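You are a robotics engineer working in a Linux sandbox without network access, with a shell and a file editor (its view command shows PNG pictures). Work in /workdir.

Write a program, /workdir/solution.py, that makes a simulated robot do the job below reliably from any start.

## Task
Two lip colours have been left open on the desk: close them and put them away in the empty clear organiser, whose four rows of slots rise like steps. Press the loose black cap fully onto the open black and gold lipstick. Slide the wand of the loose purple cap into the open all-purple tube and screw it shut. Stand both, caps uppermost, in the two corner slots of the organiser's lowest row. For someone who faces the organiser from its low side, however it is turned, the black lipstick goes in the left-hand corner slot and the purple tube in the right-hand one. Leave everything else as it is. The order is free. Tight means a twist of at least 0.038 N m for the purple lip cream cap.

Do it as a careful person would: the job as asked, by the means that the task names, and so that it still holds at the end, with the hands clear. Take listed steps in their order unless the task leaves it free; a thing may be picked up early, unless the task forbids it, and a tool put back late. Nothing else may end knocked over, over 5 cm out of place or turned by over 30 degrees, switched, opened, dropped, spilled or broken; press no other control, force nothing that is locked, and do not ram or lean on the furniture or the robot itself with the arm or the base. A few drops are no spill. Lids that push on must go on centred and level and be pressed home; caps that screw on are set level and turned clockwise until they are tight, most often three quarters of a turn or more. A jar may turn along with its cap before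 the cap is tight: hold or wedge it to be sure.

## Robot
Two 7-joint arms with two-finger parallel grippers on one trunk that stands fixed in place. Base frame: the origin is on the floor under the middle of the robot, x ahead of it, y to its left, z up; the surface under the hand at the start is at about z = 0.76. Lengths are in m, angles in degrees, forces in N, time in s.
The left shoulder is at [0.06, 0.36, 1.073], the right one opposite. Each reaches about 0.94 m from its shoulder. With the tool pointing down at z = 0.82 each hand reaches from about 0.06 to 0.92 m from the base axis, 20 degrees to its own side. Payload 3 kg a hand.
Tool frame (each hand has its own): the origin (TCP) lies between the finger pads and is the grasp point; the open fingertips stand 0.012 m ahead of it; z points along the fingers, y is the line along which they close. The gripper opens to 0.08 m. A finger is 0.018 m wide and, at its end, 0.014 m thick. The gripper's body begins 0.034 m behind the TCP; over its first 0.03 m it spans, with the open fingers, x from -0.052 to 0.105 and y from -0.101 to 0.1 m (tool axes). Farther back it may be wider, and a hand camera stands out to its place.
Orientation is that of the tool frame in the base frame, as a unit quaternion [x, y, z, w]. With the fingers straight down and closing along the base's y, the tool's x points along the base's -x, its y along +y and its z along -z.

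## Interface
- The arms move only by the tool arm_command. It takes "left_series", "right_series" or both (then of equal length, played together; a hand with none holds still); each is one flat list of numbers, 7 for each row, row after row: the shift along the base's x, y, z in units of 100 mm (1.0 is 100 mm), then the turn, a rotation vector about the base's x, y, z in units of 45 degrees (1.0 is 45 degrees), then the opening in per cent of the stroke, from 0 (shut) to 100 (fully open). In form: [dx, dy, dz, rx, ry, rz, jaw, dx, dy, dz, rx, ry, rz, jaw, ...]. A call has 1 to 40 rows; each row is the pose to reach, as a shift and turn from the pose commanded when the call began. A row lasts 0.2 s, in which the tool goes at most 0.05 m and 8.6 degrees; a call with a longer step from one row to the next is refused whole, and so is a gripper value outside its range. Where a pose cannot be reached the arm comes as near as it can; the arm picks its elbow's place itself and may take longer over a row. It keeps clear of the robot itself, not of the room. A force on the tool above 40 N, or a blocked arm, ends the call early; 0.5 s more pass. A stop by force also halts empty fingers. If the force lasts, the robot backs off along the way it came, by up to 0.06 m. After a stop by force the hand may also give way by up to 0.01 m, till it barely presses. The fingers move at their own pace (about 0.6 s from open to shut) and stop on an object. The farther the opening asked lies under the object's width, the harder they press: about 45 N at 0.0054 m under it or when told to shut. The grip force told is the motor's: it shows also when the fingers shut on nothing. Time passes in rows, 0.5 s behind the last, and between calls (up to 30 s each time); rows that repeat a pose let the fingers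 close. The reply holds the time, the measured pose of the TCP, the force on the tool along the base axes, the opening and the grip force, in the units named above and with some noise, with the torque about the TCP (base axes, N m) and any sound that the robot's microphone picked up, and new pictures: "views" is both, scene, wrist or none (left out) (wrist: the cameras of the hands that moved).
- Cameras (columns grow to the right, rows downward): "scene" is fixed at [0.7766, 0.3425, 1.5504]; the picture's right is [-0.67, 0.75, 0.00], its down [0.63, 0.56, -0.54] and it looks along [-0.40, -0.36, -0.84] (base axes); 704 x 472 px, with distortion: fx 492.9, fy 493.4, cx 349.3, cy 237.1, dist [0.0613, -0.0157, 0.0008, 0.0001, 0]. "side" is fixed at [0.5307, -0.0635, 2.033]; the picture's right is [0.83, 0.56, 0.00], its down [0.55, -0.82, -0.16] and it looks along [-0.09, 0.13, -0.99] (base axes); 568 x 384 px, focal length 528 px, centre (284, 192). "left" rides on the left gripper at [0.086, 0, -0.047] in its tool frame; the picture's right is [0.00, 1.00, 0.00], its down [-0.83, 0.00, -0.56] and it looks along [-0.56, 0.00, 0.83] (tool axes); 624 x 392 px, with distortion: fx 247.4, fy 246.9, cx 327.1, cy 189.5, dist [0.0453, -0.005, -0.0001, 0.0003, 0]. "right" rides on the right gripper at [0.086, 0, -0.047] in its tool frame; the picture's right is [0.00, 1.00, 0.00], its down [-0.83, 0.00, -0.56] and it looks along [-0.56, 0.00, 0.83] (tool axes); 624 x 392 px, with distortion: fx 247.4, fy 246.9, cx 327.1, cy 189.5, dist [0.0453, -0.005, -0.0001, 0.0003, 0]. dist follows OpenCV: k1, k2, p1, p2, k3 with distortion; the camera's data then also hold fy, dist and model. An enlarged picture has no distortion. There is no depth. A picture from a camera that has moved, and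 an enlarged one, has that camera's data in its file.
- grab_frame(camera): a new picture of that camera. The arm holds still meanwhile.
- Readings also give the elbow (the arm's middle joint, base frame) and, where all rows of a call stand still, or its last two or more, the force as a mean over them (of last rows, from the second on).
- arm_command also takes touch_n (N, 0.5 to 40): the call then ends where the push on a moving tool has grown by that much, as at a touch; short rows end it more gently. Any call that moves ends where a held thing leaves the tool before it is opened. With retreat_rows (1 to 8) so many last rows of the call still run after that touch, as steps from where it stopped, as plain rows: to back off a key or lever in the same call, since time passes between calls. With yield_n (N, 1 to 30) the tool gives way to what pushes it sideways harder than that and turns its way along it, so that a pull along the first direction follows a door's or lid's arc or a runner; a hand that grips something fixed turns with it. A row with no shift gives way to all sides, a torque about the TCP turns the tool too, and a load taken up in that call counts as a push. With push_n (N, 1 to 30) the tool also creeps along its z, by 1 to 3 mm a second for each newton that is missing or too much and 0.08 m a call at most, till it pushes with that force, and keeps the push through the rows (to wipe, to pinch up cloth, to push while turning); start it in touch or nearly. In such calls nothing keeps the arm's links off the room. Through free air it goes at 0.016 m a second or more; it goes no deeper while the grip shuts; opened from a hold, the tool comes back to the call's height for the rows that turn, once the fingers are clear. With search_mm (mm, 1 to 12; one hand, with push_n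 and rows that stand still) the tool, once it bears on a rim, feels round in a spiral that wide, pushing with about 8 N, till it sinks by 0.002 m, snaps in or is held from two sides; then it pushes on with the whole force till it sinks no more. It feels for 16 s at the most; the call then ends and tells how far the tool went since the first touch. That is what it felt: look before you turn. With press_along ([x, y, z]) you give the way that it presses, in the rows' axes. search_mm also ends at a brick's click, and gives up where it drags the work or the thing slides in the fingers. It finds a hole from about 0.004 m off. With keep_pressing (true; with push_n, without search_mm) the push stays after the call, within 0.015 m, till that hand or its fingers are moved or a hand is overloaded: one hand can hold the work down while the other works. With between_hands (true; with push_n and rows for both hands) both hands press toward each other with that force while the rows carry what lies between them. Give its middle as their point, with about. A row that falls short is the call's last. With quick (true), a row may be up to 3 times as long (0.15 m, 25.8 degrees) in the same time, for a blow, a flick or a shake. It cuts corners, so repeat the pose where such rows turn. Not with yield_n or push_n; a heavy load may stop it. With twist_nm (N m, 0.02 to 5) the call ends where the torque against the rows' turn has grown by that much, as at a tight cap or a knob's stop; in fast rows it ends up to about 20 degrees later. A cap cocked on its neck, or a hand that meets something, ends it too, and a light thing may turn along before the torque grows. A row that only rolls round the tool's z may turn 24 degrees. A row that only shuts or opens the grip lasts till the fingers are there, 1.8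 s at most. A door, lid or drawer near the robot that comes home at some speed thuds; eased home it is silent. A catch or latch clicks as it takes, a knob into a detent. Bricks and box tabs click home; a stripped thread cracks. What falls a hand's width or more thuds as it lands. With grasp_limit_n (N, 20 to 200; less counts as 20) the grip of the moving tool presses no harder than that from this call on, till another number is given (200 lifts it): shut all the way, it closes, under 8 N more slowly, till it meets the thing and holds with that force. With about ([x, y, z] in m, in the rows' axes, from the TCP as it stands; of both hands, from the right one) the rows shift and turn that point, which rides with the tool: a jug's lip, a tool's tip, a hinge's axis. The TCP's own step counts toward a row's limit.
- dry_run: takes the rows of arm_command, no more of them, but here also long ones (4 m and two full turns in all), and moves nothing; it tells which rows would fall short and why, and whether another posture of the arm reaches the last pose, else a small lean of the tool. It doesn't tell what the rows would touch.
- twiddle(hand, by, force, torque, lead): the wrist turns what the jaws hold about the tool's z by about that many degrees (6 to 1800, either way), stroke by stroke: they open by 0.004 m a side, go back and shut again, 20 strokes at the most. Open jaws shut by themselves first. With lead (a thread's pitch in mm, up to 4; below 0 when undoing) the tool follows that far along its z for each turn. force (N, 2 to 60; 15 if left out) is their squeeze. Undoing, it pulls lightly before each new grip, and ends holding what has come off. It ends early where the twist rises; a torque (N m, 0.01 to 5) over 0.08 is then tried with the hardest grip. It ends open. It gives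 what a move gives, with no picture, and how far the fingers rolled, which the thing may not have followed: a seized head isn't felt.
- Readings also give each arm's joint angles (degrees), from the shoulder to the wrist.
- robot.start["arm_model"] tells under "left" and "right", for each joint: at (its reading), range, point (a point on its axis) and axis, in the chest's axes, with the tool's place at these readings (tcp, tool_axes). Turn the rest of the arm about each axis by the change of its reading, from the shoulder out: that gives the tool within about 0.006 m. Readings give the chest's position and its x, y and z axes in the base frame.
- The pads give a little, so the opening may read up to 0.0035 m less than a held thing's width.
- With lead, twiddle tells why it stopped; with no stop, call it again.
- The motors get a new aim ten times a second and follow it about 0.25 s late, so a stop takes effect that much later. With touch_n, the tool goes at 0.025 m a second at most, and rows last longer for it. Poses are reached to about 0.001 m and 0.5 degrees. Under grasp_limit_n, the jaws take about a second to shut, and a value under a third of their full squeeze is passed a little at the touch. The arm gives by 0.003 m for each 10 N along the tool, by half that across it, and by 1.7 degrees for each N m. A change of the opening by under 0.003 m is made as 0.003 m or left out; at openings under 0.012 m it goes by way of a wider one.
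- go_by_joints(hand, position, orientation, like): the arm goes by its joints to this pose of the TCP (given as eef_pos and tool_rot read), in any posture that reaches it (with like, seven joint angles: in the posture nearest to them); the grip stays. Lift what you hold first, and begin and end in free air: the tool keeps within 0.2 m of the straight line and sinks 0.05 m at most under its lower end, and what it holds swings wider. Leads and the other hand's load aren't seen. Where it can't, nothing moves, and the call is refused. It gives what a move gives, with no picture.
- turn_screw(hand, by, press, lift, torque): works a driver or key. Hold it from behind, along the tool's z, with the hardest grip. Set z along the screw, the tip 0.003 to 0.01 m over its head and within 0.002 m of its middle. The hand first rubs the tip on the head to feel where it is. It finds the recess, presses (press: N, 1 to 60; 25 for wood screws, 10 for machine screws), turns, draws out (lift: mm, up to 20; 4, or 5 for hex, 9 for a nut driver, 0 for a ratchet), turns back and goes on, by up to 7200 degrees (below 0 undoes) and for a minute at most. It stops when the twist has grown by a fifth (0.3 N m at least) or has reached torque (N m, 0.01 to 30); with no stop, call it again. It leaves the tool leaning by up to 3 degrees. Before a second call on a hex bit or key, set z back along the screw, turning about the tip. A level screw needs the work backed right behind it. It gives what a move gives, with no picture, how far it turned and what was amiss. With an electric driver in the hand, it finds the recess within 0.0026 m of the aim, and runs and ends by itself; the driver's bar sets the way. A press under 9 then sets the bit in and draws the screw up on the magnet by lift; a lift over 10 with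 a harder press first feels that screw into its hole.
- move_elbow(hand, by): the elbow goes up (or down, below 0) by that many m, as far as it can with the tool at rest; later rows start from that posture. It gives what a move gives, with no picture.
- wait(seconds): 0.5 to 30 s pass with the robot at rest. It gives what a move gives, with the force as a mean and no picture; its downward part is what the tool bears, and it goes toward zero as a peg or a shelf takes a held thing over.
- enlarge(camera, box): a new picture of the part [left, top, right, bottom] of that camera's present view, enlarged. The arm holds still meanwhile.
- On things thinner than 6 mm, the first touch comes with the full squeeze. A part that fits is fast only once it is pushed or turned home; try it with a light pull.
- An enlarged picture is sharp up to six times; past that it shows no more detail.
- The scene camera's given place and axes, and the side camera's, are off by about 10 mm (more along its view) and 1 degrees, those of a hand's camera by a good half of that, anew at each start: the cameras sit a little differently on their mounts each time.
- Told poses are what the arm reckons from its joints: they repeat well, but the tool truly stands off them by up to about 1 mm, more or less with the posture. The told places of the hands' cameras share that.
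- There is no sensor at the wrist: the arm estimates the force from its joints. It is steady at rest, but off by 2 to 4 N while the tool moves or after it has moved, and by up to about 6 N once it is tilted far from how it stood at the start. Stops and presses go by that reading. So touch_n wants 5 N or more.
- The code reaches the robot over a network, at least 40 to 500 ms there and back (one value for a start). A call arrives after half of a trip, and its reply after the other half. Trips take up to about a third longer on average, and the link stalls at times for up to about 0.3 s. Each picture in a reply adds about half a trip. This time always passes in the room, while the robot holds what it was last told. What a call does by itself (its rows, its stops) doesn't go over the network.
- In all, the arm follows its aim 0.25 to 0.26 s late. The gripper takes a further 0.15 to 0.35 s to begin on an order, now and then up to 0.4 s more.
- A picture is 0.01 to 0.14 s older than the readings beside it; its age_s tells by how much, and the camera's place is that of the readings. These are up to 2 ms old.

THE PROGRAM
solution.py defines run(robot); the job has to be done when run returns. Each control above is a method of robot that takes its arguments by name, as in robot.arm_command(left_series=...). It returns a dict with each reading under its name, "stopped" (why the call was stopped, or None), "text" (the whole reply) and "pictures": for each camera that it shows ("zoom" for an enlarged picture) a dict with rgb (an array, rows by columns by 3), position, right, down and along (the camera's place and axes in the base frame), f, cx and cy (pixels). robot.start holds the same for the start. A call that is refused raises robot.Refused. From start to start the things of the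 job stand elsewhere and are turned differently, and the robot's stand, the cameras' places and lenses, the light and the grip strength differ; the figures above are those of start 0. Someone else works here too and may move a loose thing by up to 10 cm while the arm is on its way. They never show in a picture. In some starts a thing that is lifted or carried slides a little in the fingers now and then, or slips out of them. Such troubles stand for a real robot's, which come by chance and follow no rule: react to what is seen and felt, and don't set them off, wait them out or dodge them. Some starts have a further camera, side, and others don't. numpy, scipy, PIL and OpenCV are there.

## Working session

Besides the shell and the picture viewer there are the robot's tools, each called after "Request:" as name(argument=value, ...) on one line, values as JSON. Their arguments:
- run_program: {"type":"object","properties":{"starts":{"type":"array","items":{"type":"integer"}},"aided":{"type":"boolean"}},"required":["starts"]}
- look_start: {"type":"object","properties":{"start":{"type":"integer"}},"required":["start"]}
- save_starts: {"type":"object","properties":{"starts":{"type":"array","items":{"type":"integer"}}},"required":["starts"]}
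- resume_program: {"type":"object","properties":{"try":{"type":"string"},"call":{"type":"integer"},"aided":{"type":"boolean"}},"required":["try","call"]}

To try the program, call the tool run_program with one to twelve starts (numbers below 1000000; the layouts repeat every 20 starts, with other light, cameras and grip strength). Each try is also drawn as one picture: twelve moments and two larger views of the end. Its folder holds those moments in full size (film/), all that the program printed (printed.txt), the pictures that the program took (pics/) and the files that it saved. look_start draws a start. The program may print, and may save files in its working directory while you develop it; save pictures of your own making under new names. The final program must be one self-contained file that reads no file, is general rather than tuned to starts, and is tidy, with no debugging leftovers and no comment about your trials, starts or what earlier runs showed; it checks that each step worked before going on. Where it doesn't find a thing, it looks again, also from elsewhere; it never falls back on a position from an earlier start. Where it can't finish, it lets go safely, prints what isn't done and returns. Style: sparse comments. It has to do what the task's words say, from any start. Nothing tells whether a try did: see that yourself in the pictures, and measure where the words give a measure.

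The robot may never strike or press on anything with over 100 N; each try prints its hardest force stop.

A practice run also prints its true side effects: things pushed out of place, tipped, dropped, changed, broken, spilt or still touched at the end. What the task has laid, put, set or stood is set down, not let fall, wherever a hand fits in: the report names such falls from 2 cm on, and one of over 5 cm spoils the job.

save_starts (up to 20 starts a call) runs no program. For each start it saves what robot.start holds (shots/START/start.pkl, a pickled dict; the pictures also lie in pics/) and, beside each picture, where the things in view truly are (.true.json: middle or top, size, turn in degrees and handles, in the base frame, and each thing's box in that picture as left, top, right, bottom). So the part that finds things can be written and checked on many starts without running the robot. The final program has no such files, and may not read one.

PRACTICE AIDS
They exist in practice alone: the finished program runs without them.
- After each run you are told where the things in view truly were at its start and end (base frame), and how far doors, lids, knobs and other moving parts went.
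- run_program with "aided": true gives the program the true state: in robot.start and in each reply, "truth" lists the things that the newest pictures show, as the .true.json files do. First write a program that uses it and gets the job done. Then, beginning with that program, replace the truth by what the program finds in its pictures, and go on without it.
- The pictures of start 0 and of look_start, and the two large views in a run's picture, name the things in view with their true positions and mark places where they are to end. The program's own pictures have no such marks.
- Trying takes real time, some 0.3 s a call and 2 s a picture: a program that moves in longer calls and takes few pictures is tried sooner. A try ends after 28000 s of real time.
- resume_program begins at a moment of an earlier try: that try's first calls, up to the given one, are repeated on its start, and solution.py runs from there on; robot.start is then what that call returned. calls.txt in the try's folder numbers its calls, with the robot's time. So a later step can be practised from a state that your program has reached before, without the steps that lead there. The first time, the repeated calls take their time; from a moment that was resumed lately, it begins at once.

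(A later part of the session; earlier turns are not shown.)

```bash
cd /workdir; ls; ls src dev runs; wc -l src/*; cat src/c_job.py
```

```text
dev
pics
runs
shots
solution.py
src
src_v1
start0
dev:
base0.py
build.sh
calib.pkl
calib.py
calib2.pkl
calib2.py
collect1.py
collect2.py
collect3.py
cols.py
exp1.py
faults.py
faults2.py
faults3.py
hooks.py
kin.py
mont.py
motion0.py
res1.py
search.py
search2.py
search3.py
showlog.py
sum.sh
summ.py
sv.py
t_col.py
t_fit.py
t_fit2.py
t_fit3.py
t_g.py
t_reach.py
t_reach2.py
t_room.py
t_v.py
t_vis.py
vis0.py

runs:
002_start0
003_start1
004_start0
005_start0
006_start0
007_start1
007_start15
007_start18
007_start2
007_start4
007_start6
008_start1
009_start1
010_start1
011_start1
012_start1
013_start1
014_start1
015_start0
015_start2
015_start3
015_start4
015_start5
015_start6
016_start0
017_start2
017_start3
017_start4
017_start5
018_start10
018_start11
018_start6
018_start7
018_start8
018_start9
019_start11
020_start11
021_start11
021_start6
022_start12
022_start13
022_start14
022_start15
022_start16
022_start17
022_start18
022_start19
023_start0
023_start2
023_start3
023_start4
023_start5
023_start7
024_start1
024_start13
024_start16
024_start8
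025_start10
025_start12
025_start14
025_start9
026_start1
026_start10
026_start14
026_start9

src:
a_vision.py
b_robot.py
c_job.py
  520 src/a_vision.py
  294 src/b_robot.py
  512 src/c_job.py
 1326 total


# ---------------------------------------------------------------- the job

# Where the right hand presents things to the left: the point it grips, the thing's axis, and its own side of it.
STAGE = np.array([0.49, 0.0, 0.94])
STAGE_AXIS = unit([0.383, 0.663, 0.643])
STAGE_OUT = turn(STAGE_AXIS, 45) @ unit(across(UP, STAGE_AXIS))
YAWS = sorted(range(-165, 181, 15), key=abs)
# Places to look from: side, position and lean.
LOOKOUTS = [(1, (0.52, 0.20, 1.02), 40), (-1, (0.52, -0.20, 1.02), 40), (-1, (0.62, -0.02, 1.02), 5),
            (1, (0.62, 0.22, 1.02), 10), (-1, (0.62, -0.28, 1.02), 10), (1, (0.45, 0.0, 1.0), 30),
            (1, (0.48, 0.45, 1.02), 25), (-1, (0.48, -0.45, 1.02), 25)]
ORGANISER_LOOKOUTS = [(-1, (0.62, -0.02, 1.02), 5), (1, (0.62, 0.12, 1.02), 5), (-1, (0.66, -0.12, 1.02), 12),
                      (1, (0.52, 0.05, 1.02), 10)]


def slanted(point, axis, out):
    """A grip on a thing's side, tipped by 30 degrees so that the thing's top end stays free."""
    c, s = np.cos(np.radians(30)), np.sin(np.radians(30))
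    return point + 0.0078 * out, frame(s * axis - c * out, c * axis + s * out)


def slanted_grips(thing):
    return [slanted(thing.at(thing.shape.side_grip), thing.a, unit(across(UP, thing.a)))]


def top_grips(thing):
    return [(thing.at(thing.shape.top_grip), frame(-thing.a, tool_down(yaw)[:, 0])) for yaw in YAWS]


def any_grips(thing):
    """Grips on a lying thing: from its middle out to its ends, either way round, upright, slanted or rolled."""
    out, middle = unit(across(UP, thing.a)), thing.shape.middle
    ways = [(thing.at(middle + share * (middle - 0.006)), sign * thing.a)
            for share in (0, 0.5, -0.5, 1, -1) for sign in (1, -1)]
    rolled = [turn(thing.a, roll) @ out for roll in (-9, 9)]
    return ([(point + 0.0055 * out, frame(-out, axis)) for point, axis in ways]
            + [slanted(point, axis, out) for point, axis in ways]
            + [(point + 0.0093 * aslant, frame(-aslant, axis)) for point, axis in ways for aslant in rolled])


def carrying(load, foot, elevation=90):
    """Hand poses that put a load's foot at a point, with its axis raised by this angle."""
    lean = (np.degrees(np.arctan2(load.a[2], load.a[0])) + elevation + 90) % 180 - 90
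    return [(foot - R @ load.p, R) for R in (tool_down(yaw, lean) for yaw in YAWS)]


def aligned(hand, foot, axis):
    """The pose nearest to the present one that puts the load's foot here and its axis along this one."""
    R = Rotation.align_vectors([axis], [hand.held.a])[0].as_matrix() @ hand.R
    return foot - R @ hand.load.p, R


class Job(Rig):
    """The left hand carries caps and closed products by their tops; the right picks up what lies and holds it."""

    def __init__(self, robot):
        super().__init__(robot)
        self.capped, self.closed, self.blocked = set(), set(), []

    # ---- seeing

    def prepare(self):
        for hand, product, (_, p, lean) in zip(self.hands, (BLACK, PURPLE), LOOKOUTS):
            if hand.white is None:
                hand.travel(np.array(p), tool_down(0, lean))
                hand.calibrate()
                self.scan(hand, hand.look(), [product.cap, product.body])

    def lookouts(self, places):
        """Bring one hand after another to where it overlooks the desk, empty hands first."""
        places = [(self.hands[side < 0], np.array(p), tool_down(0, lean)) for side, p, lean in places]
        for hand, p, R in sorted(places, key=lambda place: place[0].load is not None):
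            if abs(p[1]) < 0.15 or min(h.side * h.p[1] for h in self.hands) < 0.15:
                self.make_way(hand, p, R)
            if hand.load is None:
                hand.open(WIDE)
            hand.travel(p, R)
            yield hand, hand.look()

    def scan(self, hand, view, shapes):
        """Enlarge what looks like these shapes, and note those that bear it out."""
        organiser = self.known.get(ORGANISER)
        for shape in shapes:
            for guess in sorted(search_desk(view, shape, 3), key=lambda thing: -thing.colour)[:3]:
                best = self.known.get(shape)
                if guess.colour < 0.3 or (best and best.quality > 0.55):
                    break
                close = hand.look(np.array([[*guess.centre, shape.top - shape.low]]), 0)
                thing = best_of(close, search_desk(close, shape, 3, guess.centre, 0.025))
                if organiser and length(guess.centre - organiser.p) < 0.14:
                    propped = best_of(close, search_aloft(close, shape, guess.centre))
                    if propped and propped.quality > max(0.5, thing.quality + 0.15 if thing else 0):
                        thing = propped
                if thing and thing.quality > (best.quality if best else 0.4):
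                    self.known[shape] = thing

    def locate(self, product):
        """Find the parts that no hand holds or, once the cap has been on, the whole."""
        parts = [shape for shape in (product.cap, product.body) if not any(hand.holds(shape) for hand in self.hands)]
        if product.whole in self.known or all(shape in self.known for shape in parts):
            return
        shapes = [product.whole] * (product in self.capped and len(parts) == 2) + parts
        own_side_first = sorted(LOOKOUTS[:2], key=lambda place: -place[0] * product.corner)
        for hand, view in self.lookouts(own_side_first + LOOKOUTS[2:]):
            self.scan(hand, view, [shape for shape in shapes if shape not in self.known])
            apart = all(shape in self.known for shape in parts)
            if product.whole in self.known and (product in self.closed or not apart):
                self.forget(*parts)
                self.tell_ends(hand, product)
                return
            if apart:
                self.forget(product.whole)
                self.closed.discard(product)
                return
        missing = [shape.name for shape in parts if shape not in self.known]
        self.forget(*parts)
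        raise Setback('not found: ' + ', '.join(missing))

    def tell_ends(self, hand, product):
        """Find from the seam which end of a closed product that has fallen over is the cap."""
        whole = self.known[product.whole]
        if not whole.stands:
            view = hand.look(whole.balls(), 0.004)
            whole = best_of(view, [whole])
            self.known[product.whole] = max((whole, whole.reversed()), key=lambda thing: view.seam(thing, product.seat))

    def locate_organiser(self):
        if ORGANISER in self.known:
            return
        for hand, view in self.lookouts(ORGANISER_LOOKOUTS):
            for spot in organiser_spots(view, 3):
                for _ in range(2):
                    close = hand.look(np.array([[*(spot + UP * 0.03), 0.12]]), 0)
                    close.blockers = self.besides(ORGANISER) + [hand.held] * bool(hand.load)
                    found = search_organiser(close, spot)
                    if found is None or found.support < 0.6:
                        break
                    if found.support > 0.85 and length(found.p - spot) < 0.02:
                        self.known[ORGANISER] = found
                        return
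                    spot = found.p
        raise Setback('not found: organiser')

    def refresh(self, hand, shape):
        """Look again at a thing on the desk; it is forgotten if it is no longer about there."""
        thing = self.known.pop(shape)
        view = hand.look(thing.balls(), 0.015)
        view.blockers = self.besides(shape) + [hand.held] * bool(hand.load)
        if shape is ORGANISER:
            shifts = lattice([0, -0.003, 0.003], [0, -0.003, 0.003], [0])
            found = best_of(view, [thing.moved(shift, np.eye(3)) for shift in shifts])
            # Most of the walls would also fit one slot farther on.
            rival = best_of(view, [found.moved(SLOT_PITCH * turn(UP, 90 * k) @ found.a, np.eye(3)) for k in range(4)])
            least = max(0.75, rival.quality - 0.04)
        else:
            found, least = best_of(view, [copy(thing)] + search_around(view, thing, 0.012, 15)), 0.35
        if found.quality < least:
            raise Setback(f'the {shape.name} is not where it was')
        self.known[shape] = found
        return found

    def check_load(self, hand):
        """See how the load sits in the fingers now."""
        held = hand.held
        view = hand.look(held.balls(), 0.012)
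        found = best_of(view, [hand.held] + search_around(view, held, 0.012, 25))
        if found.quality < 0.25:
            self.lay_down(hand)
            raise Setback(f'the {held.shape.name} sat badly in the {hand.name} hand')
        hand.keep(found)

    def measure(self, things, near):
        """Fit things round a point as the left hand sees them; the right looks too while it holds the last of them."""
        balls = np.concatenate([thing.balls() for thing in things])
        balls = balls[length(balls[:, :3] - near) < 0.065]
        views, things = [self.left.look(balls, 0.006)], [copy(thing) for thing in things]
        if self.right.load:
            views.append(self.right.look(balls, 0.006))
            views[1].doubt *= 25
            things[-1].give = 0.0015
        things = best_fit(views, jittered(things, 10), 0.003)
        for thing in things:
            if thing.quality < 0.2:
                raise Setback(f'the {thing.shape.name} was not seen where it should be')
        return things

    # ---- handling

    def choose(self, hand, poses, target=None):
        """The first of these poses that the arm reaches, those well clear of all things but the target first."""
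        rooms = [min(clearance(p, R, self.besides(target)), 0.012) // 0.003 for p, R in poses]
        for room, pose in sorted(zip(rooms, poses), key=lambda pair: -pair[0]):
            if room > 0 and hand.crossing(*pose) < 0.18 and hand.arm.reaches(*pose):
                return pose
        raise OutOfReach(f'the {hand.name} hand finds no room or reach')

    def grasp(self, hand, shape, grips):
        untried = [pose for pose in grips(self.known[shape]) if sum(length(pose[0] - p) < 0.003 for p in self.blocked) < 2]
        p, R = self.choose(hand, untried, shape)
        if hand.load:
            self.lay_down(hand)
        self.make_way(hand, p, R)
        hand.open()
        hand.travel(p - 0.075 * R[:, 2], R)
        for back in (0.028, 0.0):
            thing = self.refresh(hand, shape)
            p, R = min(grips(thing), key=lambda pose: length(rotvec(pose[1] @ R.T)) + 100 * length(pose[0] - p))
            if back:
                hand.move(p - back * R[:, 2], R, speed=0.08, hold=1)
        hand.settle(p - 0.025 * R[:, 2], R)
        self.blocked.append(p)
        hand.creep(p, R)
        self.blocked.pop()
        hand.grip(self.known.pop(shape))

    def free_spot(self, view):
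        """A bare place in the middle of the desk, away from the known things."""
        middle = np.array([0.48, -0.02, DESK])
        spots = view.ground(DESK, 0.02, middle, 0.17)
        if len(spots) == 0:
            raise Setback('no free place is in view')
        patch = lattice(np.arange(-0.08, 0.081, 0.008), np.arange(-0.04, 0.041, 0.008), [0])
        score = 10 * view.sample(view.maps['plain'], spots[:, None] + patch).mean(1) - length(spots - middle)
        for thing in self.known.values():
            score -= 5 * (0.11 - length((spots[:, None] - thing.balls()[:, :3])[..., :2]).min(1)).clip(0)
        return spots[score.argmax()]

    def lay_down(self, hand):
        """Set the load down gently at a free place: standing if it is held by its top and can stand."""
        _, view = next(self.lookouts([(hand.side, (0.55, 0.04 * hand.side - 0.02, 1.02), 25)]))
        spot, load = self.free_spot(view), hand.load
        shape, middle = load.shape, (load.shape.low + load.shape.top) / 2
        elevation = 0 if load.a[2] > -0.7 else 152 if shape.low < 0 else 90
        poses = [(spot - R @ load.at(middle) * [1, 1, 0] + UP * (hand.hang(R) + 0.012), R)
                 for _, R in carrying(load, spot, elevation)]
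        p, R = self.choose(hand, poses)
        self.make_way(hand, p, R)
        hand.travel(p + UP * 0.03, R)
        hand.move(p, R, speed=0.04)
        hand.feed(-UP, 0.025 if elevation == 90 else 0.009, 0.001, 4)
        held = hand.held
        hand.open()
        hand.back_off()
        axis, height = (UP, 0) if elevation == 90 else (unit(across(held.a, UP)), shape.radius)
        self.known[shape] = Thing(shape, [*(held.at(middle) - axis * middle)[:2], DESK + height], axis)

    def bring_near(self, shape):
        """Move a lying thing to the middle of the desk with whichever hand gets at it."""
        for hand in sorted(self.hands, key=lambda hand: -hand.side * self.known[shape].centre[1]):
            with suppress(OutOfReach):
                self.grasp(hand, shape, any_grips)
            if hand.holds(shape):
                self.lay_down(hand)
                raise Setback(f'the {shape.name} had to be moved to a free place first')
        self.forget(shape)
        raise Setback(f'neither hand gets at the {shape.name}')

    def present(self, shape):
        """The right hand takes up a lying thing and holds it out, top end toward the left hand."""
        right, stage = self.right, slanted(STAGE, STAGE_AXIS, STAGE_OUT)
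        if not right.holds(shape):
            try:
                self.grasp(right, shape, slanted_grips)
            except OutOfReach:
                self.bring_near(shape)
        if not right.is_at(*stage, 0.02):
            self.make_way(right, *stage)
            right.travel(*stage)
        self.check_load(right)

    def embrace(self, side, tilt=0, look=True):
        """Bring the open left hand round the top of what the right holds, its camera toward this side."""
        def pose(thing, back):
            return thing.at(thing.shape.top_grip + back), frame(-thing.a, side) @ turn([0, 1, 0], tilt)

        left, thing = self.left, self.right.held
        if look:
            if left.load:
                self.lay_down(left)
                raise Setback('the left hand had to be emptied first')
            left.open()
            if length(left.p - thing.at(thing.shape.top)) > 0.07:
                left.travel(*pose(thing, 0.09))
            left.move(*pose(thing, 0.04), speed=0.08, hold=1)
            thing, = self.measure([thing], thing.at(thing.shape.top - 0.02))
            left.settle(*pose(thing, 0.025))
        left.creep(*pose(thing, 0))
        left.settle(*pose(thing, 0))
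        return thing

    def take_over(self, tilt=0):
        thing = self.embrace(-STAGE_OUT, tilt)
        self.left.grip(thing)
        self.right.open()
        self.right.back_off(0.05)
        self.left.back_off(0.03)

    def line_up(self, body, lead, gap):
        """Bring the cap's part at the height lead onto the body's axis, this far from the body's top."""
        left, top = self.left, body.shape.top
        for _ in range(4):
            left.settle(*aligned(left, body.at(top + gap - lead), body.a))
            cap, body = self.measure([left.held, body], body.at(top + gap / 2))
            left.load = cap.moved(-left.R.T @ left.p, left.R.T)
            if length(across(cap.at(lead) - body.p, body.a)) < 0.002:
                break
        return body

    def enter(self, body, lead, gap):
        """Feed the cap's part at the height lead past the body's top, trying a little aside where it is stopped."""
        left = self.left
        gauge, limit = (self.right, 3) if self.right.load else (left, 4)
        for aside in ((0, 0), (0, 0), (0.7, 0), (-0.7, 0), (0, 0.6), (0, -0.6), (1.4, 0), (-1.4, 0)):
            body = self.line_up(body, lead, gap)
            line = body.at(body.shape.top) + left.R[:, :2] @ aside / 1000
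            left.settle(*aligned(left, line + body.a * (0.004 - lead), body.a))
            if not left.feed(-body.a, 0.008, 0.001, limit, gauge, line, lead):
                return body
        raise Setback(f'the {left.load.shape.name} kept meeting the rim of the {body.shape.name}')

    def press(self, product, body):
        """Press the held cap home, harder only as long as it neither snaps nor reaches its seat."""
        left, self.heard = self.left, ''
        for force in (12, 18, 26):
            bears = left.feed(-body.a, 0.02, 0.0012, force, self.right if self.right.load else left, left.held.p)
            seated = bears and force > 12 and (left.held.p - body.p) @ body.a < product.seat + 0.0007
            if seated or 'snap' in self.heard:
                self.closed.add(product)
                return
            if not bears:
                break
        raise Setback(f'the {product.cap.name} did not go home')

    def join(self, product):
        """Put the cap, which the left hand holds, onto the body."""
        left, right, shape = self.left, self.right, product.body
        clear = shape.top - product.cap.low + 0.024
        if right.holds(shape):
            body = right.held
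            R = frame(-body.a, np.cross(STAGE_OUT, body.a))
            left.travel(body.at(clear) - R @ left.load.p, R)
        else:
            p, R = self.choose(left, carrying(left.load, self.known[shape].at(product.seat)), shape)
            self.make_way(left, p, R)
            left.travel(p + UP * (clear - product.seat), R)
            body = self.refresh(left, shape)
        self.check_load(left)
        if product.screws:
            body = self.enter(body, product.cap.low, 0.007)
            self.capped.add(product)
            left.creep(*aligned(left, body.at(shape.top + 0.005), body.a))
            body = self.enter(body, 0.0, 0.004)
            left.feed(-body.a, 0.005, 0.0007, 3, right)
            left.open()
            right.keep(Thing(product.whole, body.p, body.a))
            self.screw(product, False)
            return
        # From a smaller gap, the dark inside of the sleeve would merge with the cap's outline.
        body = self.enter(body, 0.0, 0.024)
        self.capped.add(product)
        self.forget(shape)
        left.creep(*aligned(left, body.at(product.seat + 0.01), body.a))
        self.press(product, body)
        left.keep(Thing(product.whole, left.held.at(-product.seat), left.held.a))
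        if right.load:
            right.open()
            right.back_off(0.05)

    def screw(self, product, approach):
        """Turn the cap until the twist stops it at once, then see that no gap is left."""
        self.embrace(np.cross(STAGE_OUT, STAGE_AXIS), look=approach)
        stops = 0
        for _ in range(7):
            text = self.call('twiddle', hand='left', by=360, force=20, torque=0.08, lead=2)['text']
            rolled = re.search(r'fingers rolled: *(-?[\d.]+)', text)
            stops = stops + 1 if 'twist' in text and rolled and abs(float(rolled[1])) < 15 else 0
            if stops == 2:
                break
        self.left.opening = self.left.gap
        self.left.open()
        self.left.back_off(0.04)
        whole = self.right.held
        cap, body = (Thing(shape, whole.at(h), whole.a, whole.n) for shape, h in ((product.cap, product.seat), (product.body, 0)))
        cap.give = 0.0015
        cap, body = self.measure([cap, body], cap.p)
        if stops < 2 or (cap.p - body.p) @ body.a > product.seat + 0.0015:
            raise Setback(f'the {product.cap.name} did not come tight')
        self.closed.add(product)

    def slot(self, product):
        organiser = self.known[ORGANISER]
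        return organiser.at(-1.5 * SLOT_PITCH) + np.cross(UP, organiser.a) * 2.5 * SLOT_PITCH * product.corner + UP * SLOT_FLOOR

    def tilt_for(self, product):
        """The least tilt of the left hand's grip with which it reaches the slot."""
        top = self.slot(product) + UP * product.whole.top
        for tilt in (0, -15, -28):
            if any(self.left.arm.reaches(top + UP * 0.02, tool_down(yaw, tilt)) for yaw in (0, -30)):
                break
        return tilt

    def put_away(self, product):
        left, hover = self.left, UP * (SLOT_WALL + 0.012)
        p, R = self.choose(left, carrying(left.load, self.slot(product)))
        self.make_way(left, p, R)
        left.travel(p + hover, R)
        for _ in range(3):
            self.check_load(left)
            self.refresh(left, ORGANISER)
            slot = self.slot(product)
            p, R = aligned(left, slot + hover, UP)
            there = left.is_at(p, R)
            left.settle(p, R)
            if there:
                break
        left.creep(p - UP * 0.008, R)
        if left.feed(-UP, 0.02, 0.002, 6, line=slot):
            raise Setback(f'the {product.name} met a wall of the slot')
        left.creep(p - hover + UP * 0.006, R)
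        if not left.feed(-UP, 0.016, 0.001, 4):
            raise Setback(f'the {product.name} met no floor')
        left.open()
        self.known[product.whole] = Thing(product.whole, slot, UP, play=4)
        left.shift(UP * 0.055, speed=0.06, hold=1)

    # ---- the whole job

    def in_place(self, product):
        whole = self.known.get(product.whole)
        return bool(whole and whole.stands and length((whole.p - self.slot(product))[:2]) < 0.009)

    def finish(self, product):
        """Take a product from whatever state it is in to its slot."""
        left, right = self.hands
        self.prepare()
        self.locate_organiser()
        if not (left.holds(product.whole) or right.holds(product.whole)):
            self.locate(product)
        if self.in_place(product):
            return
        whole = self.known.get(product.whole)
        if whole and whole.stands:
            self.grasp(left, product.whole, top_grips)
            if not product.screws and product not in self.closed:
                self.press(product, Thing(product.body, whole.p - UP * product.seat, UP))
        elif whole or right.holds(product.whole):
            self.present(product.whole)
            if product.screws and product not in self.closed:
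                self.screw(product, True)
        elif not left.holds(product.whole):
            if product.cap in self.known and self.known[product.cap].stands:
                self.grasp(left, product.cap, top_grips)
            elif not left.holds(product.cap):
                self.present(product.cap)
                self.take_over()
            if right.holds(product.body) or product.screws or not self.known[product.body].stands:
                self.present(product.body)
            self.join(product)
        if right.holds(product.whole):
            self.take_over(self.tilt_for(product))
        self.put_away(product)
        self.refresh(left, product.whole)
        if not self.in_place(product):
            raise Setback(f'the {product.name} is not in its slot')

    def recover(self):
        """Draw the hands back from whatever they are at."""
        for hand in self.hands:
            with suppress(Setback):
                if hand.load is None:
                    hand.open(max(hand.opening, AJAR))
                if (hand is self.left or hand.load is None) and (hand.p[2] < 0.93 or hand.side * hand.p[1] < 0.15):
                    hand.back_off()

    def complete(self, product):
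        """Keep at a product until it is in place or the setbacks repeat; then let go."""
        setbacks = Counter()
        while setbacks.total() < 16 and max(setbacks.values(), default=0) < 4:
            try:
                self.finish(product)
                return True
            except Setback as setback:
                print(f'{product.name}: {setback}')
                setbacks[str(setback)] += 1
                self.recover()
        for hand in self.hands:
            with suppress(Setback):
                if hand.load:
                    self.lay_down(hand)
        return False

    def review(self):
        """A last look from above; what is no longer where it was left is forgotten."""
        hand, _ = next(self.lookouts(ORGANISER_LOOKOUTS))
        for shape in list(self.known):
            with suppress(Setback):
                self.refresh(hand, shape)


def run(robot):
    job = Job(robot)
    for product in (BLACK, PURPLE):
        job.complete(product)
    with suppress(Setback):
        job.review()
    undone = [product.name for product in (BLACK, PURPLE) if not job.complete(product)]
    for hand in job.hands:
        with suppress(Setback):
            hand.park()
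    print('Not done: ' + ', '.join(undone) if undone else 'Both are closed and stand in their slots.')
```

```bash
cd /workdir; cat src/a_vision.py
```

```text
"""Close the black lipstick and the purple lip cream and stand them in the organiser's front corners.

Everything is located with the hand cameras, by fitting outline models to enlarged pictures.
Lengths are in m, except in the shape tables, which are in mm.
"""
import re
from collections import Counter, namedtuple
from contextlib import suppress
from copy import copy

import cv2
import numpy as np
from scipy.linalg import block_diag
from scipy.spatial.transform import Rotation

UP = np.array([0.0, 0.0, 1.0])
DESK = 0.76
RANDOM = np.random.default_rng(0)


class Setback(Exception):
    """A step did not work; the job is taken up again from what is then seen."""


class OutOfReach(Setback):
    """An arm cannot get to a pose."""


# ---------------------------------------------------------------- geometry

def dot(a, b):
    return (a * b).sum(-1, keepdims=True)


def length(v):
    return np.linalg.norm(v, axis=-1)


def unit(v):
    v = np.asarray(v, float)
    return v / (length(v)[..., None] + 1e-12)


def across(v, axis):
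    return v - dot(v, axis) * axis


def ramp(x, zero, one):
    return np.clip((x - zero) / (one - zero), 0, 1)


def turn(axis, degrees):
    return Rotation.from_rotvec(unit(axis) * degrees, degrees=True).as_matrix()


def rotvec(R):
    return Rotation.from_matrix(R).as_rotvec(degrees=True)


def frame(z, x):
    z = unit(z)
    x = unit(across(x, z))
    return np.column_stack([x, np.cross(z, x), z])


def headings(step):
    angle = np.radians(np.arange(0, 360, step))
    return np.column_stack([np.cos(angle), np.sin(angle), 0 * angle])


def lattice(*ranges):
    return np.stack(np.meshgrid(*ranges, indexing='ij'), -1).reshape(-1, len(ranges))


# ---------------------------------------------------------------- shapes

class Round:
    """A turned part: pieces (from, to, radius, fillet, fillet, colour) and rings (height, radius, colour).

    A fillet of None marks an end that shows no edge. Grips: the heights for taking it from the side and the top.
    """
    bright = False

    def __init__(self, name, grips, pieces, rings=()):
        self.name, self.pieces = name, pieces
        self.side_grip, self.top_grip = np.array(grips) / 1000
        self.low = min(piece[0] for piece in pieces) / 1000
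        self.top = max(piece[1] for piece in pieces) / 1000
        self.radius, self.middle, self.hue = pieces[0][2] / 1000, pieces[0][1] / 2000, pieces[0][5]
        rows, colours = [], []
        for k, (h0, h1, r, f0, f1, colour) in enumerate(pieces):
            heights = np.linspace(h0 + (f0 or 0) + 0.6, h1 - (f1 or 0) - 0.6, int((h1 - h0) / 5) + 4)
            rows += [(h, r, 0, 0, t, k) for h in heights for t in (-1, 1)]
            for end, h, f in ((-1, h0, f0), (1, h1, f1)):
                if f is not None:
                    rows += [(h - end * f, r - f, f, end, t, k) for t in np.linspace(-0.85, 0.85, 9)]
            colours.append(colour)
        for h, r, colour in rings:
            rows += [(h, r, 0, 2, t, len(colours)) for t in np.linspace(-1, 1, 12, endpoint=False)]
            colours.append(colour)
        rows = np.array(rows).T
        self.h, self.r, self.fillet = rows[:3, :, None] / 1000
        self.end, self.t = rows[3:5, :, None]
        self.colour = np.array(colours)[rows[5].astype(int)]
        self.thickness = self.r + self.fillet
        # Each side and end counts the same within a colour, and each colour the same within the shape.
        group = rows[5] * 4 + rows[3]
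        self.weight = (self.colour != '') / (group == group[:, None]).sum(1)
        kind = np.where(rows[3] == 2, self.hue, self.colour)
        self.weight /= (kind == kind[:, None]) @ self.weight + 1e-9
        self.weight /= self.weight.sum()
        # A top face may lie in a hand's shadow.
        self.colour = np.where((rows[3] == 1) & (self.colour == 'purple'), 'shaded', self.colour)

    def outline(self, p, a, eye):
        """Points of the edges as seen from eye, with their outward normals."""
        p, a = p[..., None, :], a[..., None, :]
        out = across(eye - p, a)
        graze = np.arccos(np.minimum(self.thickness / (length(out)[..., None] + 1e-9), 1))
        end_on = (dot(eye - p, a) - self.h) * self.end > 0
        angle = np.where(end_on, np.pi - self.t * (np.pi - graze), self.t * graze)
        angle = np.where(self.end == 2, self.t * np.pi, angle)
        radial = np.cos(angle) * unit(out) + np.sin(angle) * np.cross(a, unit(out))
        X = p + self.h * a + self.r * radial
        N = unit(np.cross(np.where(self.end == 0, a, np.cross(a, radial)), X - eye))
        N *= np.sign(dot(N, radial + a * self.end * (self.end % 2)))
        return X + self.fillet * N, N

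    def hides(self, p, a, X, eye):
        ray = unit(eye - X)
        h, rise = (X - p) @ a, ray @ a + 1e-9
        off, ray = across(X - p, a), across(ray, a)
        pace = length(ray) ** 2 + 1e-9
        nearest = -dot(off, ray)[:, 0] / pace
        miss = length(off) ** 2 - nearest ** 2 * pace
        hidden = np.zeros(len(X), bool)
        for h0, h1, r, f0, f1, _ in self.pieces:
            cut = 0.15 + 0.3 * max(f0 or 0, f1 or 0)
            half = np.sqrt(np.maximum(((r - cut) / 1000) ** 2 - miss, 0) / pace)
            ends = (np.array([[h0 + cut], [h1 - cut]]) / 1000 - h) / rise
            hidden |= np.maximum(nearest - half, ends.min(0)).clip(0) < np.minimum(nearest + half, ends.max(0))
        return hidden

    def balls(self, p, a):
        return np.array([[*(p + a * h / 1000), r / 1000]
                         for h0, h1, r, *_ in self.pieces for h in np.linspace(h0, h1, 6)])


class Wires:
    """Straight edges, or bright lines, in the axes (a, UP x a, UP)."""
    middle = 0.0

    def __init__(self, name, segments, count, bright):
        start, end = np.array(segments, float).transpose(1, 0, 2) / 1000
        self.name, self.bright = name, bright
        self.points = np.linspace(start, end, count, axis=1).reshape(-1, 3)
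        self.along = np.repeat(unit(end - start), count, 0)

    def outline(self, p, a, eye):
        axes = np.array([a, np.cross(UP, a), UP])
        X = p + self.points @ axes
        return X, unit(np.cross(self.along @ axes, X - eye))

    def hides(self, p, a, X, eye):
        return np.zeros(len(X), bool)

    def balls(self, p, a):
        return np.c_[self.outline(p, a, UP)[0], np.full(len(self.points), 0.002)]


def pad_edges(gap):
    half = gap * 500
    edges = [((7.75, 2, 10.42), (7.75, 7.5, 10.42)), ((-8.5, 2, -5.7), (-8.5, 7.5, -5.7)),
             ((8.75, 9.41, 9), (8.75, 9.48, -4)), ((6, 8.03, -6), (-7, 8.02, -6))]
    return Wires('pads', [[(x, s * (half + y), z) for x, y, z in edge] for edge in edges for s in (-1, 1)], 8, False)


def organiser_lines():
    """Tops of the walls; the axis points from the low side to the high side."""
    walls = list(zip((-50, -25, 0, 25, 50), (27, 37, 47, 57, 63)))
    columns = (-75.2, -50, -25, 0, 25, 50, 75.2)
    lines = [[(x, y + 6, z), (x, y + 19, z)] for x, z in walls for y in columns[:-1]]
    for (x, z0), (_, z1) in zip(walls, walls[1:]):
        lines += [[(x + d, y, z0 + (z1 - z0) * d / 25 - 0.4) for d in (6, 19)] for y in columns]
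    return Wires('organiser', lines, 3, True)


ORGANISER = organiser_lines()
SLOT_PITCH, SLOT_FLOOR, SLOT_WALL = 0.025, 0.003, 0.034

# corner: +1 is the left of someone facing the low side; seat: height of the cap's rim when shut.
Product = namedtuple('Product', 'name corner seat screws cap body whole')
BLACK = Product(
    'black lipstick', 1, 0.021, False,
    Round('black cap', (7, 37), [(0, 48, 9.92, 0.6, 2.5, 'black')], [(48, 5.04, 'gold')]),
    Round('open lipstick', (5, 42), [(0, 21, 9.92, 1.0, 0.4, 'black'), (27, 52.4, 7.34, None, 0.3, 'gold'),
                                     (21, 27, 8.06, None, None, 'gold')]),
    Round('closed lipstick', (26, 58), [(0, 69, 9.92, 1.0, 2.5, 'black')], [(69, 5.04, 'gold')]))
PURPLE = Product(
    'purple lip cream', -1, 0.0652, True,
    Round('purple cap', (3, 31), [(0, 34, 8.45, 0.1, 1.4, 'purple'), (-35, 0, 1.24, None, None, ''),
                                  (-44.5, -38, 1.63, None, None, 'pink'), (-47.2, -44.5, 0.5, None, None, '')]),
    Round('open tube', (22, 57), [(0, 64.8, 8.4, 2.4, 1.2, 'purple'), (64.8, 73.4, 4.55, None, 0.3, 'beige')],
          [(73.4, 2, '')]),
    Round('closed tube', (40, 88), [(0, 99.2, 8.42, 2.4, 1.4, 'purple')]))


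class Thing:
    """A shape with its foot at p and its axis along a.

    It can slide and turn in the plane with normal n (anywhere if n is zero), and tip out of it by play degrees.
    """

    def __init__(self, shape, p, a, n=UP, play=0.2):
        self.shape, self.p, self.a, self.n, self.play = shape, np.array(p, float), unit(a), n, play
        self.give, self.colour, self.support = 0.0004, 1.0, 0.0

    def at(self, height):
        return self.p + self.a * height

    @property
    def centre(self):
        return self.at(self.shape.middle)

    @property
    def stands(self):
        return self.a[2] > 0.7

    @property
    def quality(self):
        return self.colour * self.support

    def balls(self):
        return self.shape.balls(self.p, self.a)

    def moved(self, p, R):
        return Thing(self.shape, p + R @ self.p, R @ self.a, R @ self.n, self.play)

    def reversed(self):
        return Thing(self.shape, self.at(self.shape.top), -self.a, self.n, self.play)

    def slack(self):
        normal = np.outer(self.n, self.n)
        plane = np.eye(3) - normal
        return block_diag(0.005 ** 2 * plane + self.give ** 2 * normal,
                          np.radians(self.play) ** 2 * plane + np.radians(8) ** 2 * normal)

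    def nudge(self, step):
        centre = self.centre + step[:3]
        self.a = Rotation.from_rotvec(step[3:]).apply(self.a)
        self.p = centre - self.a * self.shape.middle


# ---------------------------------------------------------------- vision

class View:
    """An undistorted picture, scaled so that the desk is white, with its camera's place and axes."""

    def __init__(self, picture, white, centre, axes, screens):
        self.rgb = cv2.GaussianBlur(picture['rgb'].astype(np.float32) / np.float32(white), (0, 0), 0.8)
        self.f, self.middle = picture['f'], np.array([picture['cx'], picture['cy']])
        self.centre, self.axes, self.screens, self.blockers = centre, axes, screens, []
        self.doubt = np.diag([0.0003] * 3 + [0.001] * 3) ** 2
        r, g, b = self.rgb.transpose(2, 0, 1)
        self.grey, light = (r + g + b) / 3, self.rgb.max(2)
        red, blue = ((c - g) * 100 / (r + g + b + 0.3) for c in (r, b))
        self.maps = {
            'black': ramp(light, 0.55, 0.33),
            'gold': ramp(blue, -3, -7) * ramp(red, 1, 3),
            'purple': ramp(blue, 2.5, 5) * ramp(red, 8, 5) * ramp(red, -3, -1) * ramp(light, 0.15, 0.3),
            'pink': ramp(red, 6, 10),
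            'beige': ramp(red - blue, 1.2, 2.6) * ramp(red, 7, 5),
            'plain': ramp(np.hypot(red, blue), 4, 2.5) * ramp(light, 0.4, 0.55)}
        self.maps['shaded'] = np.minimum(self.maps['purple'] + self.maps['black'], 1)

    def slack(self):
        return self.doubt

    def nudge(self, step):
        self.centre = self.centre + step[:3]
        self.axes = Rotation.from_rotvec(step[3:]).as_matrix() @ self.axes

    def pixel(self, X):
        d = (X - self.centre) @ self.axes
        return self.middle + self.f * d[..., :2] / np.maximum(d[..., 2:], 1e-3)

    def pixel_size(self, X):
        return np.abs((X - self.centre) @ self.axes[:, 2]) / self.f

    def sample(self, image, X):
        uv = self.pixel(X).astype(np.float32).reshape(-1, X.shape[-2], 2)
        values = cv2.remap(image, uv, None, cv2.INTER_LINEAR, borderMode=cv2.BORDER_REPLICATE)
        return values.reshape(X.shape[:-1] + image.shape[2:])

    def sees(self, X, beyond=0.0):
        """Which points are in the picture and neither behind a hand nor, by this share of the way, in front of one."""
        uv = self.pixel(X)
        seen = ((uv > 3) & (uv < np.array(self.grey.shape[::-1]) - 4)).all(1)
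        for p, R, boxes in self.screens:
            ends = (boxes[:, :, None] - (X - p) @ R) / ((self.centre - X) @ R + 1e-9)
            seen &= (ends.min(1).max(-1).clip(-beyond) > ends.max(1).min(-1).clip(max=0.8)).all(0)
        return seen

    def ground(self, height, spacing, near=None, within=1.0):
        """Visible points of a level plane, over the part of the desk that the arms reach."""
        X = lattice(np.arange(0.25, 0.9, spacing), np.arange(-0.6, 0.6, spacing), [height])
        if near is not None:
            X = X[length((X - near)[:, :2]) < within]
        return X[self.sees(X)]

    def patches(self, colour, height, near, within):
        """Points of a level plane that show more of a colour than their surroundings."""
        X, image = self.ground(height, 0.004, near, within), self.maps[colour]
        if len(X) == 0:
            return X
        width = int(0.06 * self.f / (self.centre[2] - DESK))
        return RANDOM.permutation(X[self.sample(image - cv2.blur(image, (width, width)), X[:, None])[:, 0] > 0.25])[:600]

    def lines(self, size):
        """Thin lines that are brighter than their surroundings; size is that of a pixel."""
        fine, coarse = (cv2.GaussianBlur(self.grey, (0, 0), max(w / size, k)) for w, k in ((0.0004, 0.3), (0.0016, 1.6)))
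        return ramp((fine - coarse) / (coarse + 0.1), 0.005, 0.03) * self.maps['plain']

    def seam(self, thing, height):
        """The strength of the best line that runs round a thing near this height."""
        out, angle = unit(across(self.centre - thing.at(height), thing.a)), np.linspace(-1.1, 1.1, 25)[:, None]
        ring = thing.shape.radius * (np.cos(angle) * out + np.sin(angle) * np.cross(thing.a, out))
        rgb = self.sample(self.rgb, thing.at(height + np.arange(-0.003, 0.0031, 0.0002)[:, None, None]) + ring)
        return length(np.median(rgb[3:] - rgb[:-3], axis=1)).max()

    def edges(self, shape, X, N, reach):
        """How far along N the nearest good edge, or bright line, lies from each point, and its strength."""
        size, bright = self.pixel_size(X)[:, None], shape.bright
        width = max(round(0.0011 / size.mean()), 1) if bright else 1
        n = int(np.clip(reach / size.mean(), 3, 60)) + 2
        k = np.arange(-n - width, n + width + 1)
        path = X[:, None] + (k * size)[..., None] * N[:, None]
        aside = unit(np.cross(N, X - self.centre)) * (0.0015 if bright else 2 * size)
        profile = sum(self.sample(self.rgb, path + j * aside[:, None]) for j in (-1, 0, 1)) / 3
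        before, here, after = profile[:, :-2 * width], profile[:, width:-width], profile[:, 2 * width:]
        gain = (2 * here - before - after).mean(-1).clip(0) if bright else length(after - before)
        k = k[width + 1:-width - 1]
        peak = (gain[:, 1:-1] >= gain[:, 2:]) & (gain[:, 1:-1] >= gain[:, :-2])
        merit = peak * np.sqrt(gain[:, 1:-1]) * np.exp(-(k / n) ** 2)
        if isinstance(shape, Round):
            merit *= 0.2 + self.contrast(shape, path.swapaxes(0, 1)[2:-2], N, 0.001).T.clip(0)
        best = merit.argmax(1)
        left, top, right = (gain[np.arange(len(X)), best + j] for j in range(3))
        shift = k[best] + np.clip(0.5 * (right - left) / (2 * top - left - right + 1e-6), -0.5, 0.5)
        return shift * size[:, 0], top * peak.any(1)

    def contrast(self, shape, X, N, margin):
        """For each outline point: the shape's colour just inside, less that just outside."""
        inner, outer = X - N * np.minimum(margin, shape.thickness), X + N * margin
        score = np.zeros(X.shape[:-1])
        for colour in set(shape.colour) - {''}:
            own, image = shape.colour == colour, self.maps[colour]
            score[..., own] = self.sample(image, inner[..., own, :]) - self.sample(image, outer[..., own, :])
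        return score


def visible(view, thing, things):
    X, N = thing.shape.outline(thing.p, thing.a, view.centre)
    seen = view.sees(X) & view.sees(X + 0.0015 * N, 0.08)
    for other in things + view.blockers:
        seen &= ~other.shape.hides(other.p, other.a, X, view.centre)
    if isinstance(thing.shape, Round):
        seen &= (thing.shape.end[:, 0] != 2) | (unit(view.centre - X) @ thing.a > 0.25)
    return X, N, seen


def colour_match(views, thing, things):
    """How well the colours change across a thing's outline, from 0 to 1; its main colour must be among them."""
    shape, score, share = thing.shape, 0.0, 0.0
    for view in views:
        X, N, seen = visible(view, thing, things)
        score += view.contrast(shape, X, N, 0.0015) * shape.weight * seen
        share += shape.weight * (seen + 0.4 * ~view.sees(X))
    main = shape.colour == shape.hue
    return score.sum() / max(share.sum(), 0.25) * ramp(score[main].sum() / (share[main].sum() + 1e-6), 0.05, 0.3)


def fit(views, things, reach=0.002):
    """Move things and cameras, within their slack, until the outlines lie on edges; gives the slack left."""
    parts = views + things
    prior = np.linalg.inv(block_diag(*[part.slack() for part in parts]))
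    moved = np.zeros(6 * len(parts))
    for span in np.geomspace(reach, 0.0005, 8):
        H, g = prior.copy(), -prior @ moved
        for j, thing in enumerate(things, len(views)):
            hits = []
            for i, view in enumerate(views):
                X, N, seen = visible(view, thing, things)
                error, strength = view.edges(thing.shape, X, N, span)
                size = view.pixel_size(X)
                noise = 0.0001 + 0.3 * size + 0.0002 * thing.shape.bright
                weight = seen * ramp(strength, 0.01, 0.07) / (1 + (error / np.maximum(span * (0.3 + 200 * span), size)) ** 2) ** 2
                J = np.zeros((len(X), len(moved)))
                J[:, 6 * i:6 * i + 6] = -np.c_[N, np.cross(X - view.centre, N)]
                J[:, 6 * j:6 * j + 6] = np.c_[N, np.cross(X - thing.centre, N)]
                H += J.T @ (J * (weight / noise ** 2)[:, None])
                g += J.T @ (error * weight / noise ** 2)
                hits += list(((np.abs(error) < 2 * noise) * ramp(strength, 0.02, 0.05))[seen])
            thing.support = np.sum(hits) / max(len(hits), 0.25 * len(X))
        step = np.linalg.solve(H, g)
        moved += step
        for part, share in zip(parts, step.reshape(-1, 6)):
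            part.nudge(share)
    for thing in things:
        if isinstance(thing.shape, Round):
            thing.colour = colour_match(views, thing, things)
    return np.linalg.inv(H)


def distinct(score, centres, axes, count, apart):
    """Indices of the best guesses that differ from each other."""
    score, chosen = score.copy(), []
    while len(chosen) < count and score.max() > 0:
        chosen.append(score.argmax())
        score[(length(centres - centres[chosen[-1]]) < apart) & (axes @ axes[chosen[-1]] > 0.7)] = 0
    return chosen


def wander(centres, axes, shift, twist, n, play):
    """Guesses shifted and turned, in the ways that a thing on the plane with normal n can."""
    twist = twist - across(twist, n) * (1 - play / 8)
    return centres + across(shift, n), unit(axes + np.cross(twist, axes))


def search(view, shape, centres, axes, n=UP, count=2, play=0.2):
    """From many guesses, climb to the places where the shape's colours fit best."""
    def score(centres, axes, margin):
        X, N = shape.outline(centres - axes * shape.middle, axes, view.centre)
        margin = max(margin, 1.2 * view.pixel_size(centres).mean())
        return view.contrast(shape, X, N, margin) @ (shape.weight + even) / 2

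    if not len(centres):
        return []
    even = (shape.colour != '') / np.sum(shape.colour != '')
    kept = distinct(score(centres, axes, 0.003), centres, axes, 3 * count + 2, 0.008)
    if not kept:
        return []
    centres, axes, rows = centres[kept], axes[kept], np.arange(len(kept))
    for spread in (0.003, 0.002, 0.0015, 0.001, 0.0006, 0.0004):
        shift, twist = RANDOM.normal(0, spread, (2, len(kept), 50, 3)) * (np.arange(50) > 0)[:, None]
        centres, axes = wander(centres[:, None], axes[:, None], shift, twist / 0.03, n, play)
        scores = score(centres, axes, 0.0006 + spread)
        best = scores.argmax(1)
        centres, axes, scores = centres[rows, best], axes[rows, best], scores[rows, best]
    things = []
    for i in distinct(scores, centres, axes, count, 0.012):
        things.append(Thing(shape, centres[i] - axes[i] * shape.middle, axes[i], n, play))
        things[-1].colour = scores[i]
    return things


def search_around(view, thing, shift, degrees):
    """The best colour fits near where a thing is thought to be."""
    step = RANDOM.uniform(-1, 1, (2, 1500, 3)) * RANDOM.uniform(0, 1, (1500, 1)) ** 0.5
    centres, axes = wander(thing.centre, thing.a, step[0] * shift, step[1] * np.radians(degrees), thing.n, thing.play)
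    return search(view, thing.shape, centres, axes, thing.n, 2, thing.play)


def search_desk(view, shape, count, near=None, within=1.0):
    """The best colour fits of a shape that stands or lies on the desk."""
    found = []
    for height, axes in ((shape.middle, UP[None]), (shape.radius, headings(15)))[shape.low < 0:]:
        X = view.patches(shape.hue, DESK + height, near, within)
        found += search(view, shape, np.repeat(X, len(axes), 0), np.tile(axes, (len(X), 1)), UP, count)
    return found


def search_aloft(view, shape, near):
    """The best colour fits of a shape that something props up, at any angle, in line with a point."""
    X = np.repeat(view.patches(shape.hue, near[2], near, 0.03), 150, 0)
    X += (view.centre - X) * RANDOM.uniform(DESK + 0.015 - X[:, 2:], DESK + 0.08 - X[:, 2:]) / (view.centre[2] - near[2])
    found = search(view, shape, X[:30000], unit(RANDOM.normal(size=X.shape))[:30000], np.zeros(3), 10, 8)
    return [thing for thing in found if thing.a[2] > -0.7]


def best_fit(views, guesses, reach=0.002):
    """Of several guesses, each a list of things, the one that best explains the pictures after a fit."""
    for things in guesses:
        fit([copy(view) for view in views], things, reach)
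    return max(guesses, key=lambda things: sum(thing.quality for thing in things))


def best_of(view, guesses):
    return best_fit([view], [[thing] for thing in guesses])[0] if guesses else None


def jittered(things, count):
    """The things as they are, and ever more shifted and turned within their planes."""
    guesses = [[copy(thing) for thing in things] for _ in range(count)]
    for spread, guess in zip(np.linspace(0, 1, count), guesses):
        for thing in guess:
            thing.nudge(spread * np.r_[across(RANDOM.normal(0, 0.002, 3), thing.n), thing.n * RANDOM.normal(0, 0.035)])
    return guesses


def organiser_spots(view, count):
    """Places where faint bright lines crowd."""
    X = view.ground(DESK + 0.04, 0.01)
    size = (view.centre[2] - DESK - 0.04) / view.f
    patch = lattice(np.arange(-0.04, 0.041, 0.02), np.arange(-0.04, 0.041, 0.02), [0])
    crowd = view.sample(cv2.blur(view.lines(size), (int(0.025 / size),) * 2), X[:, None] + patch)
    score = np.minimum(crowd, 0.15).mean(1) * view.sample(view.maps['plain'], X[:, None] + patch).mean(1) ** 2
    return [X[i] - UP * 0.04 for i in distinct(score, X, np.tile(UP, (len(X), 1)), count, 0.09)]


def search_organiser(view, spot):
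    """The organiser's best fit within 5 cm of a spot, however it is turned."""
    size = view.pixel_size(spot + UP * 0.04)
    lines = cv2.GaussianBlur(view.lines(size), (0, 0), 0.0008 / size)
    steps = np.arange(-0.05, 0.051, 0.002)
    places, axes = spot + lattice(steps, steps, [0]), headings(2.5)
    scores = np.array([view.sample(lines, places[:, None] + ORGANISER.outline(0, a, UP)[0][1::3]).mean(1) for a in axes])
    places = places[scores.argmax(1)]
    guesses = [Thing(ORGANISER, places[i], axes[i], play=0.001) for i in distinct(scores.max(1), places, axes, 4, 0.01)]
    return best_of(view, guesses)
```

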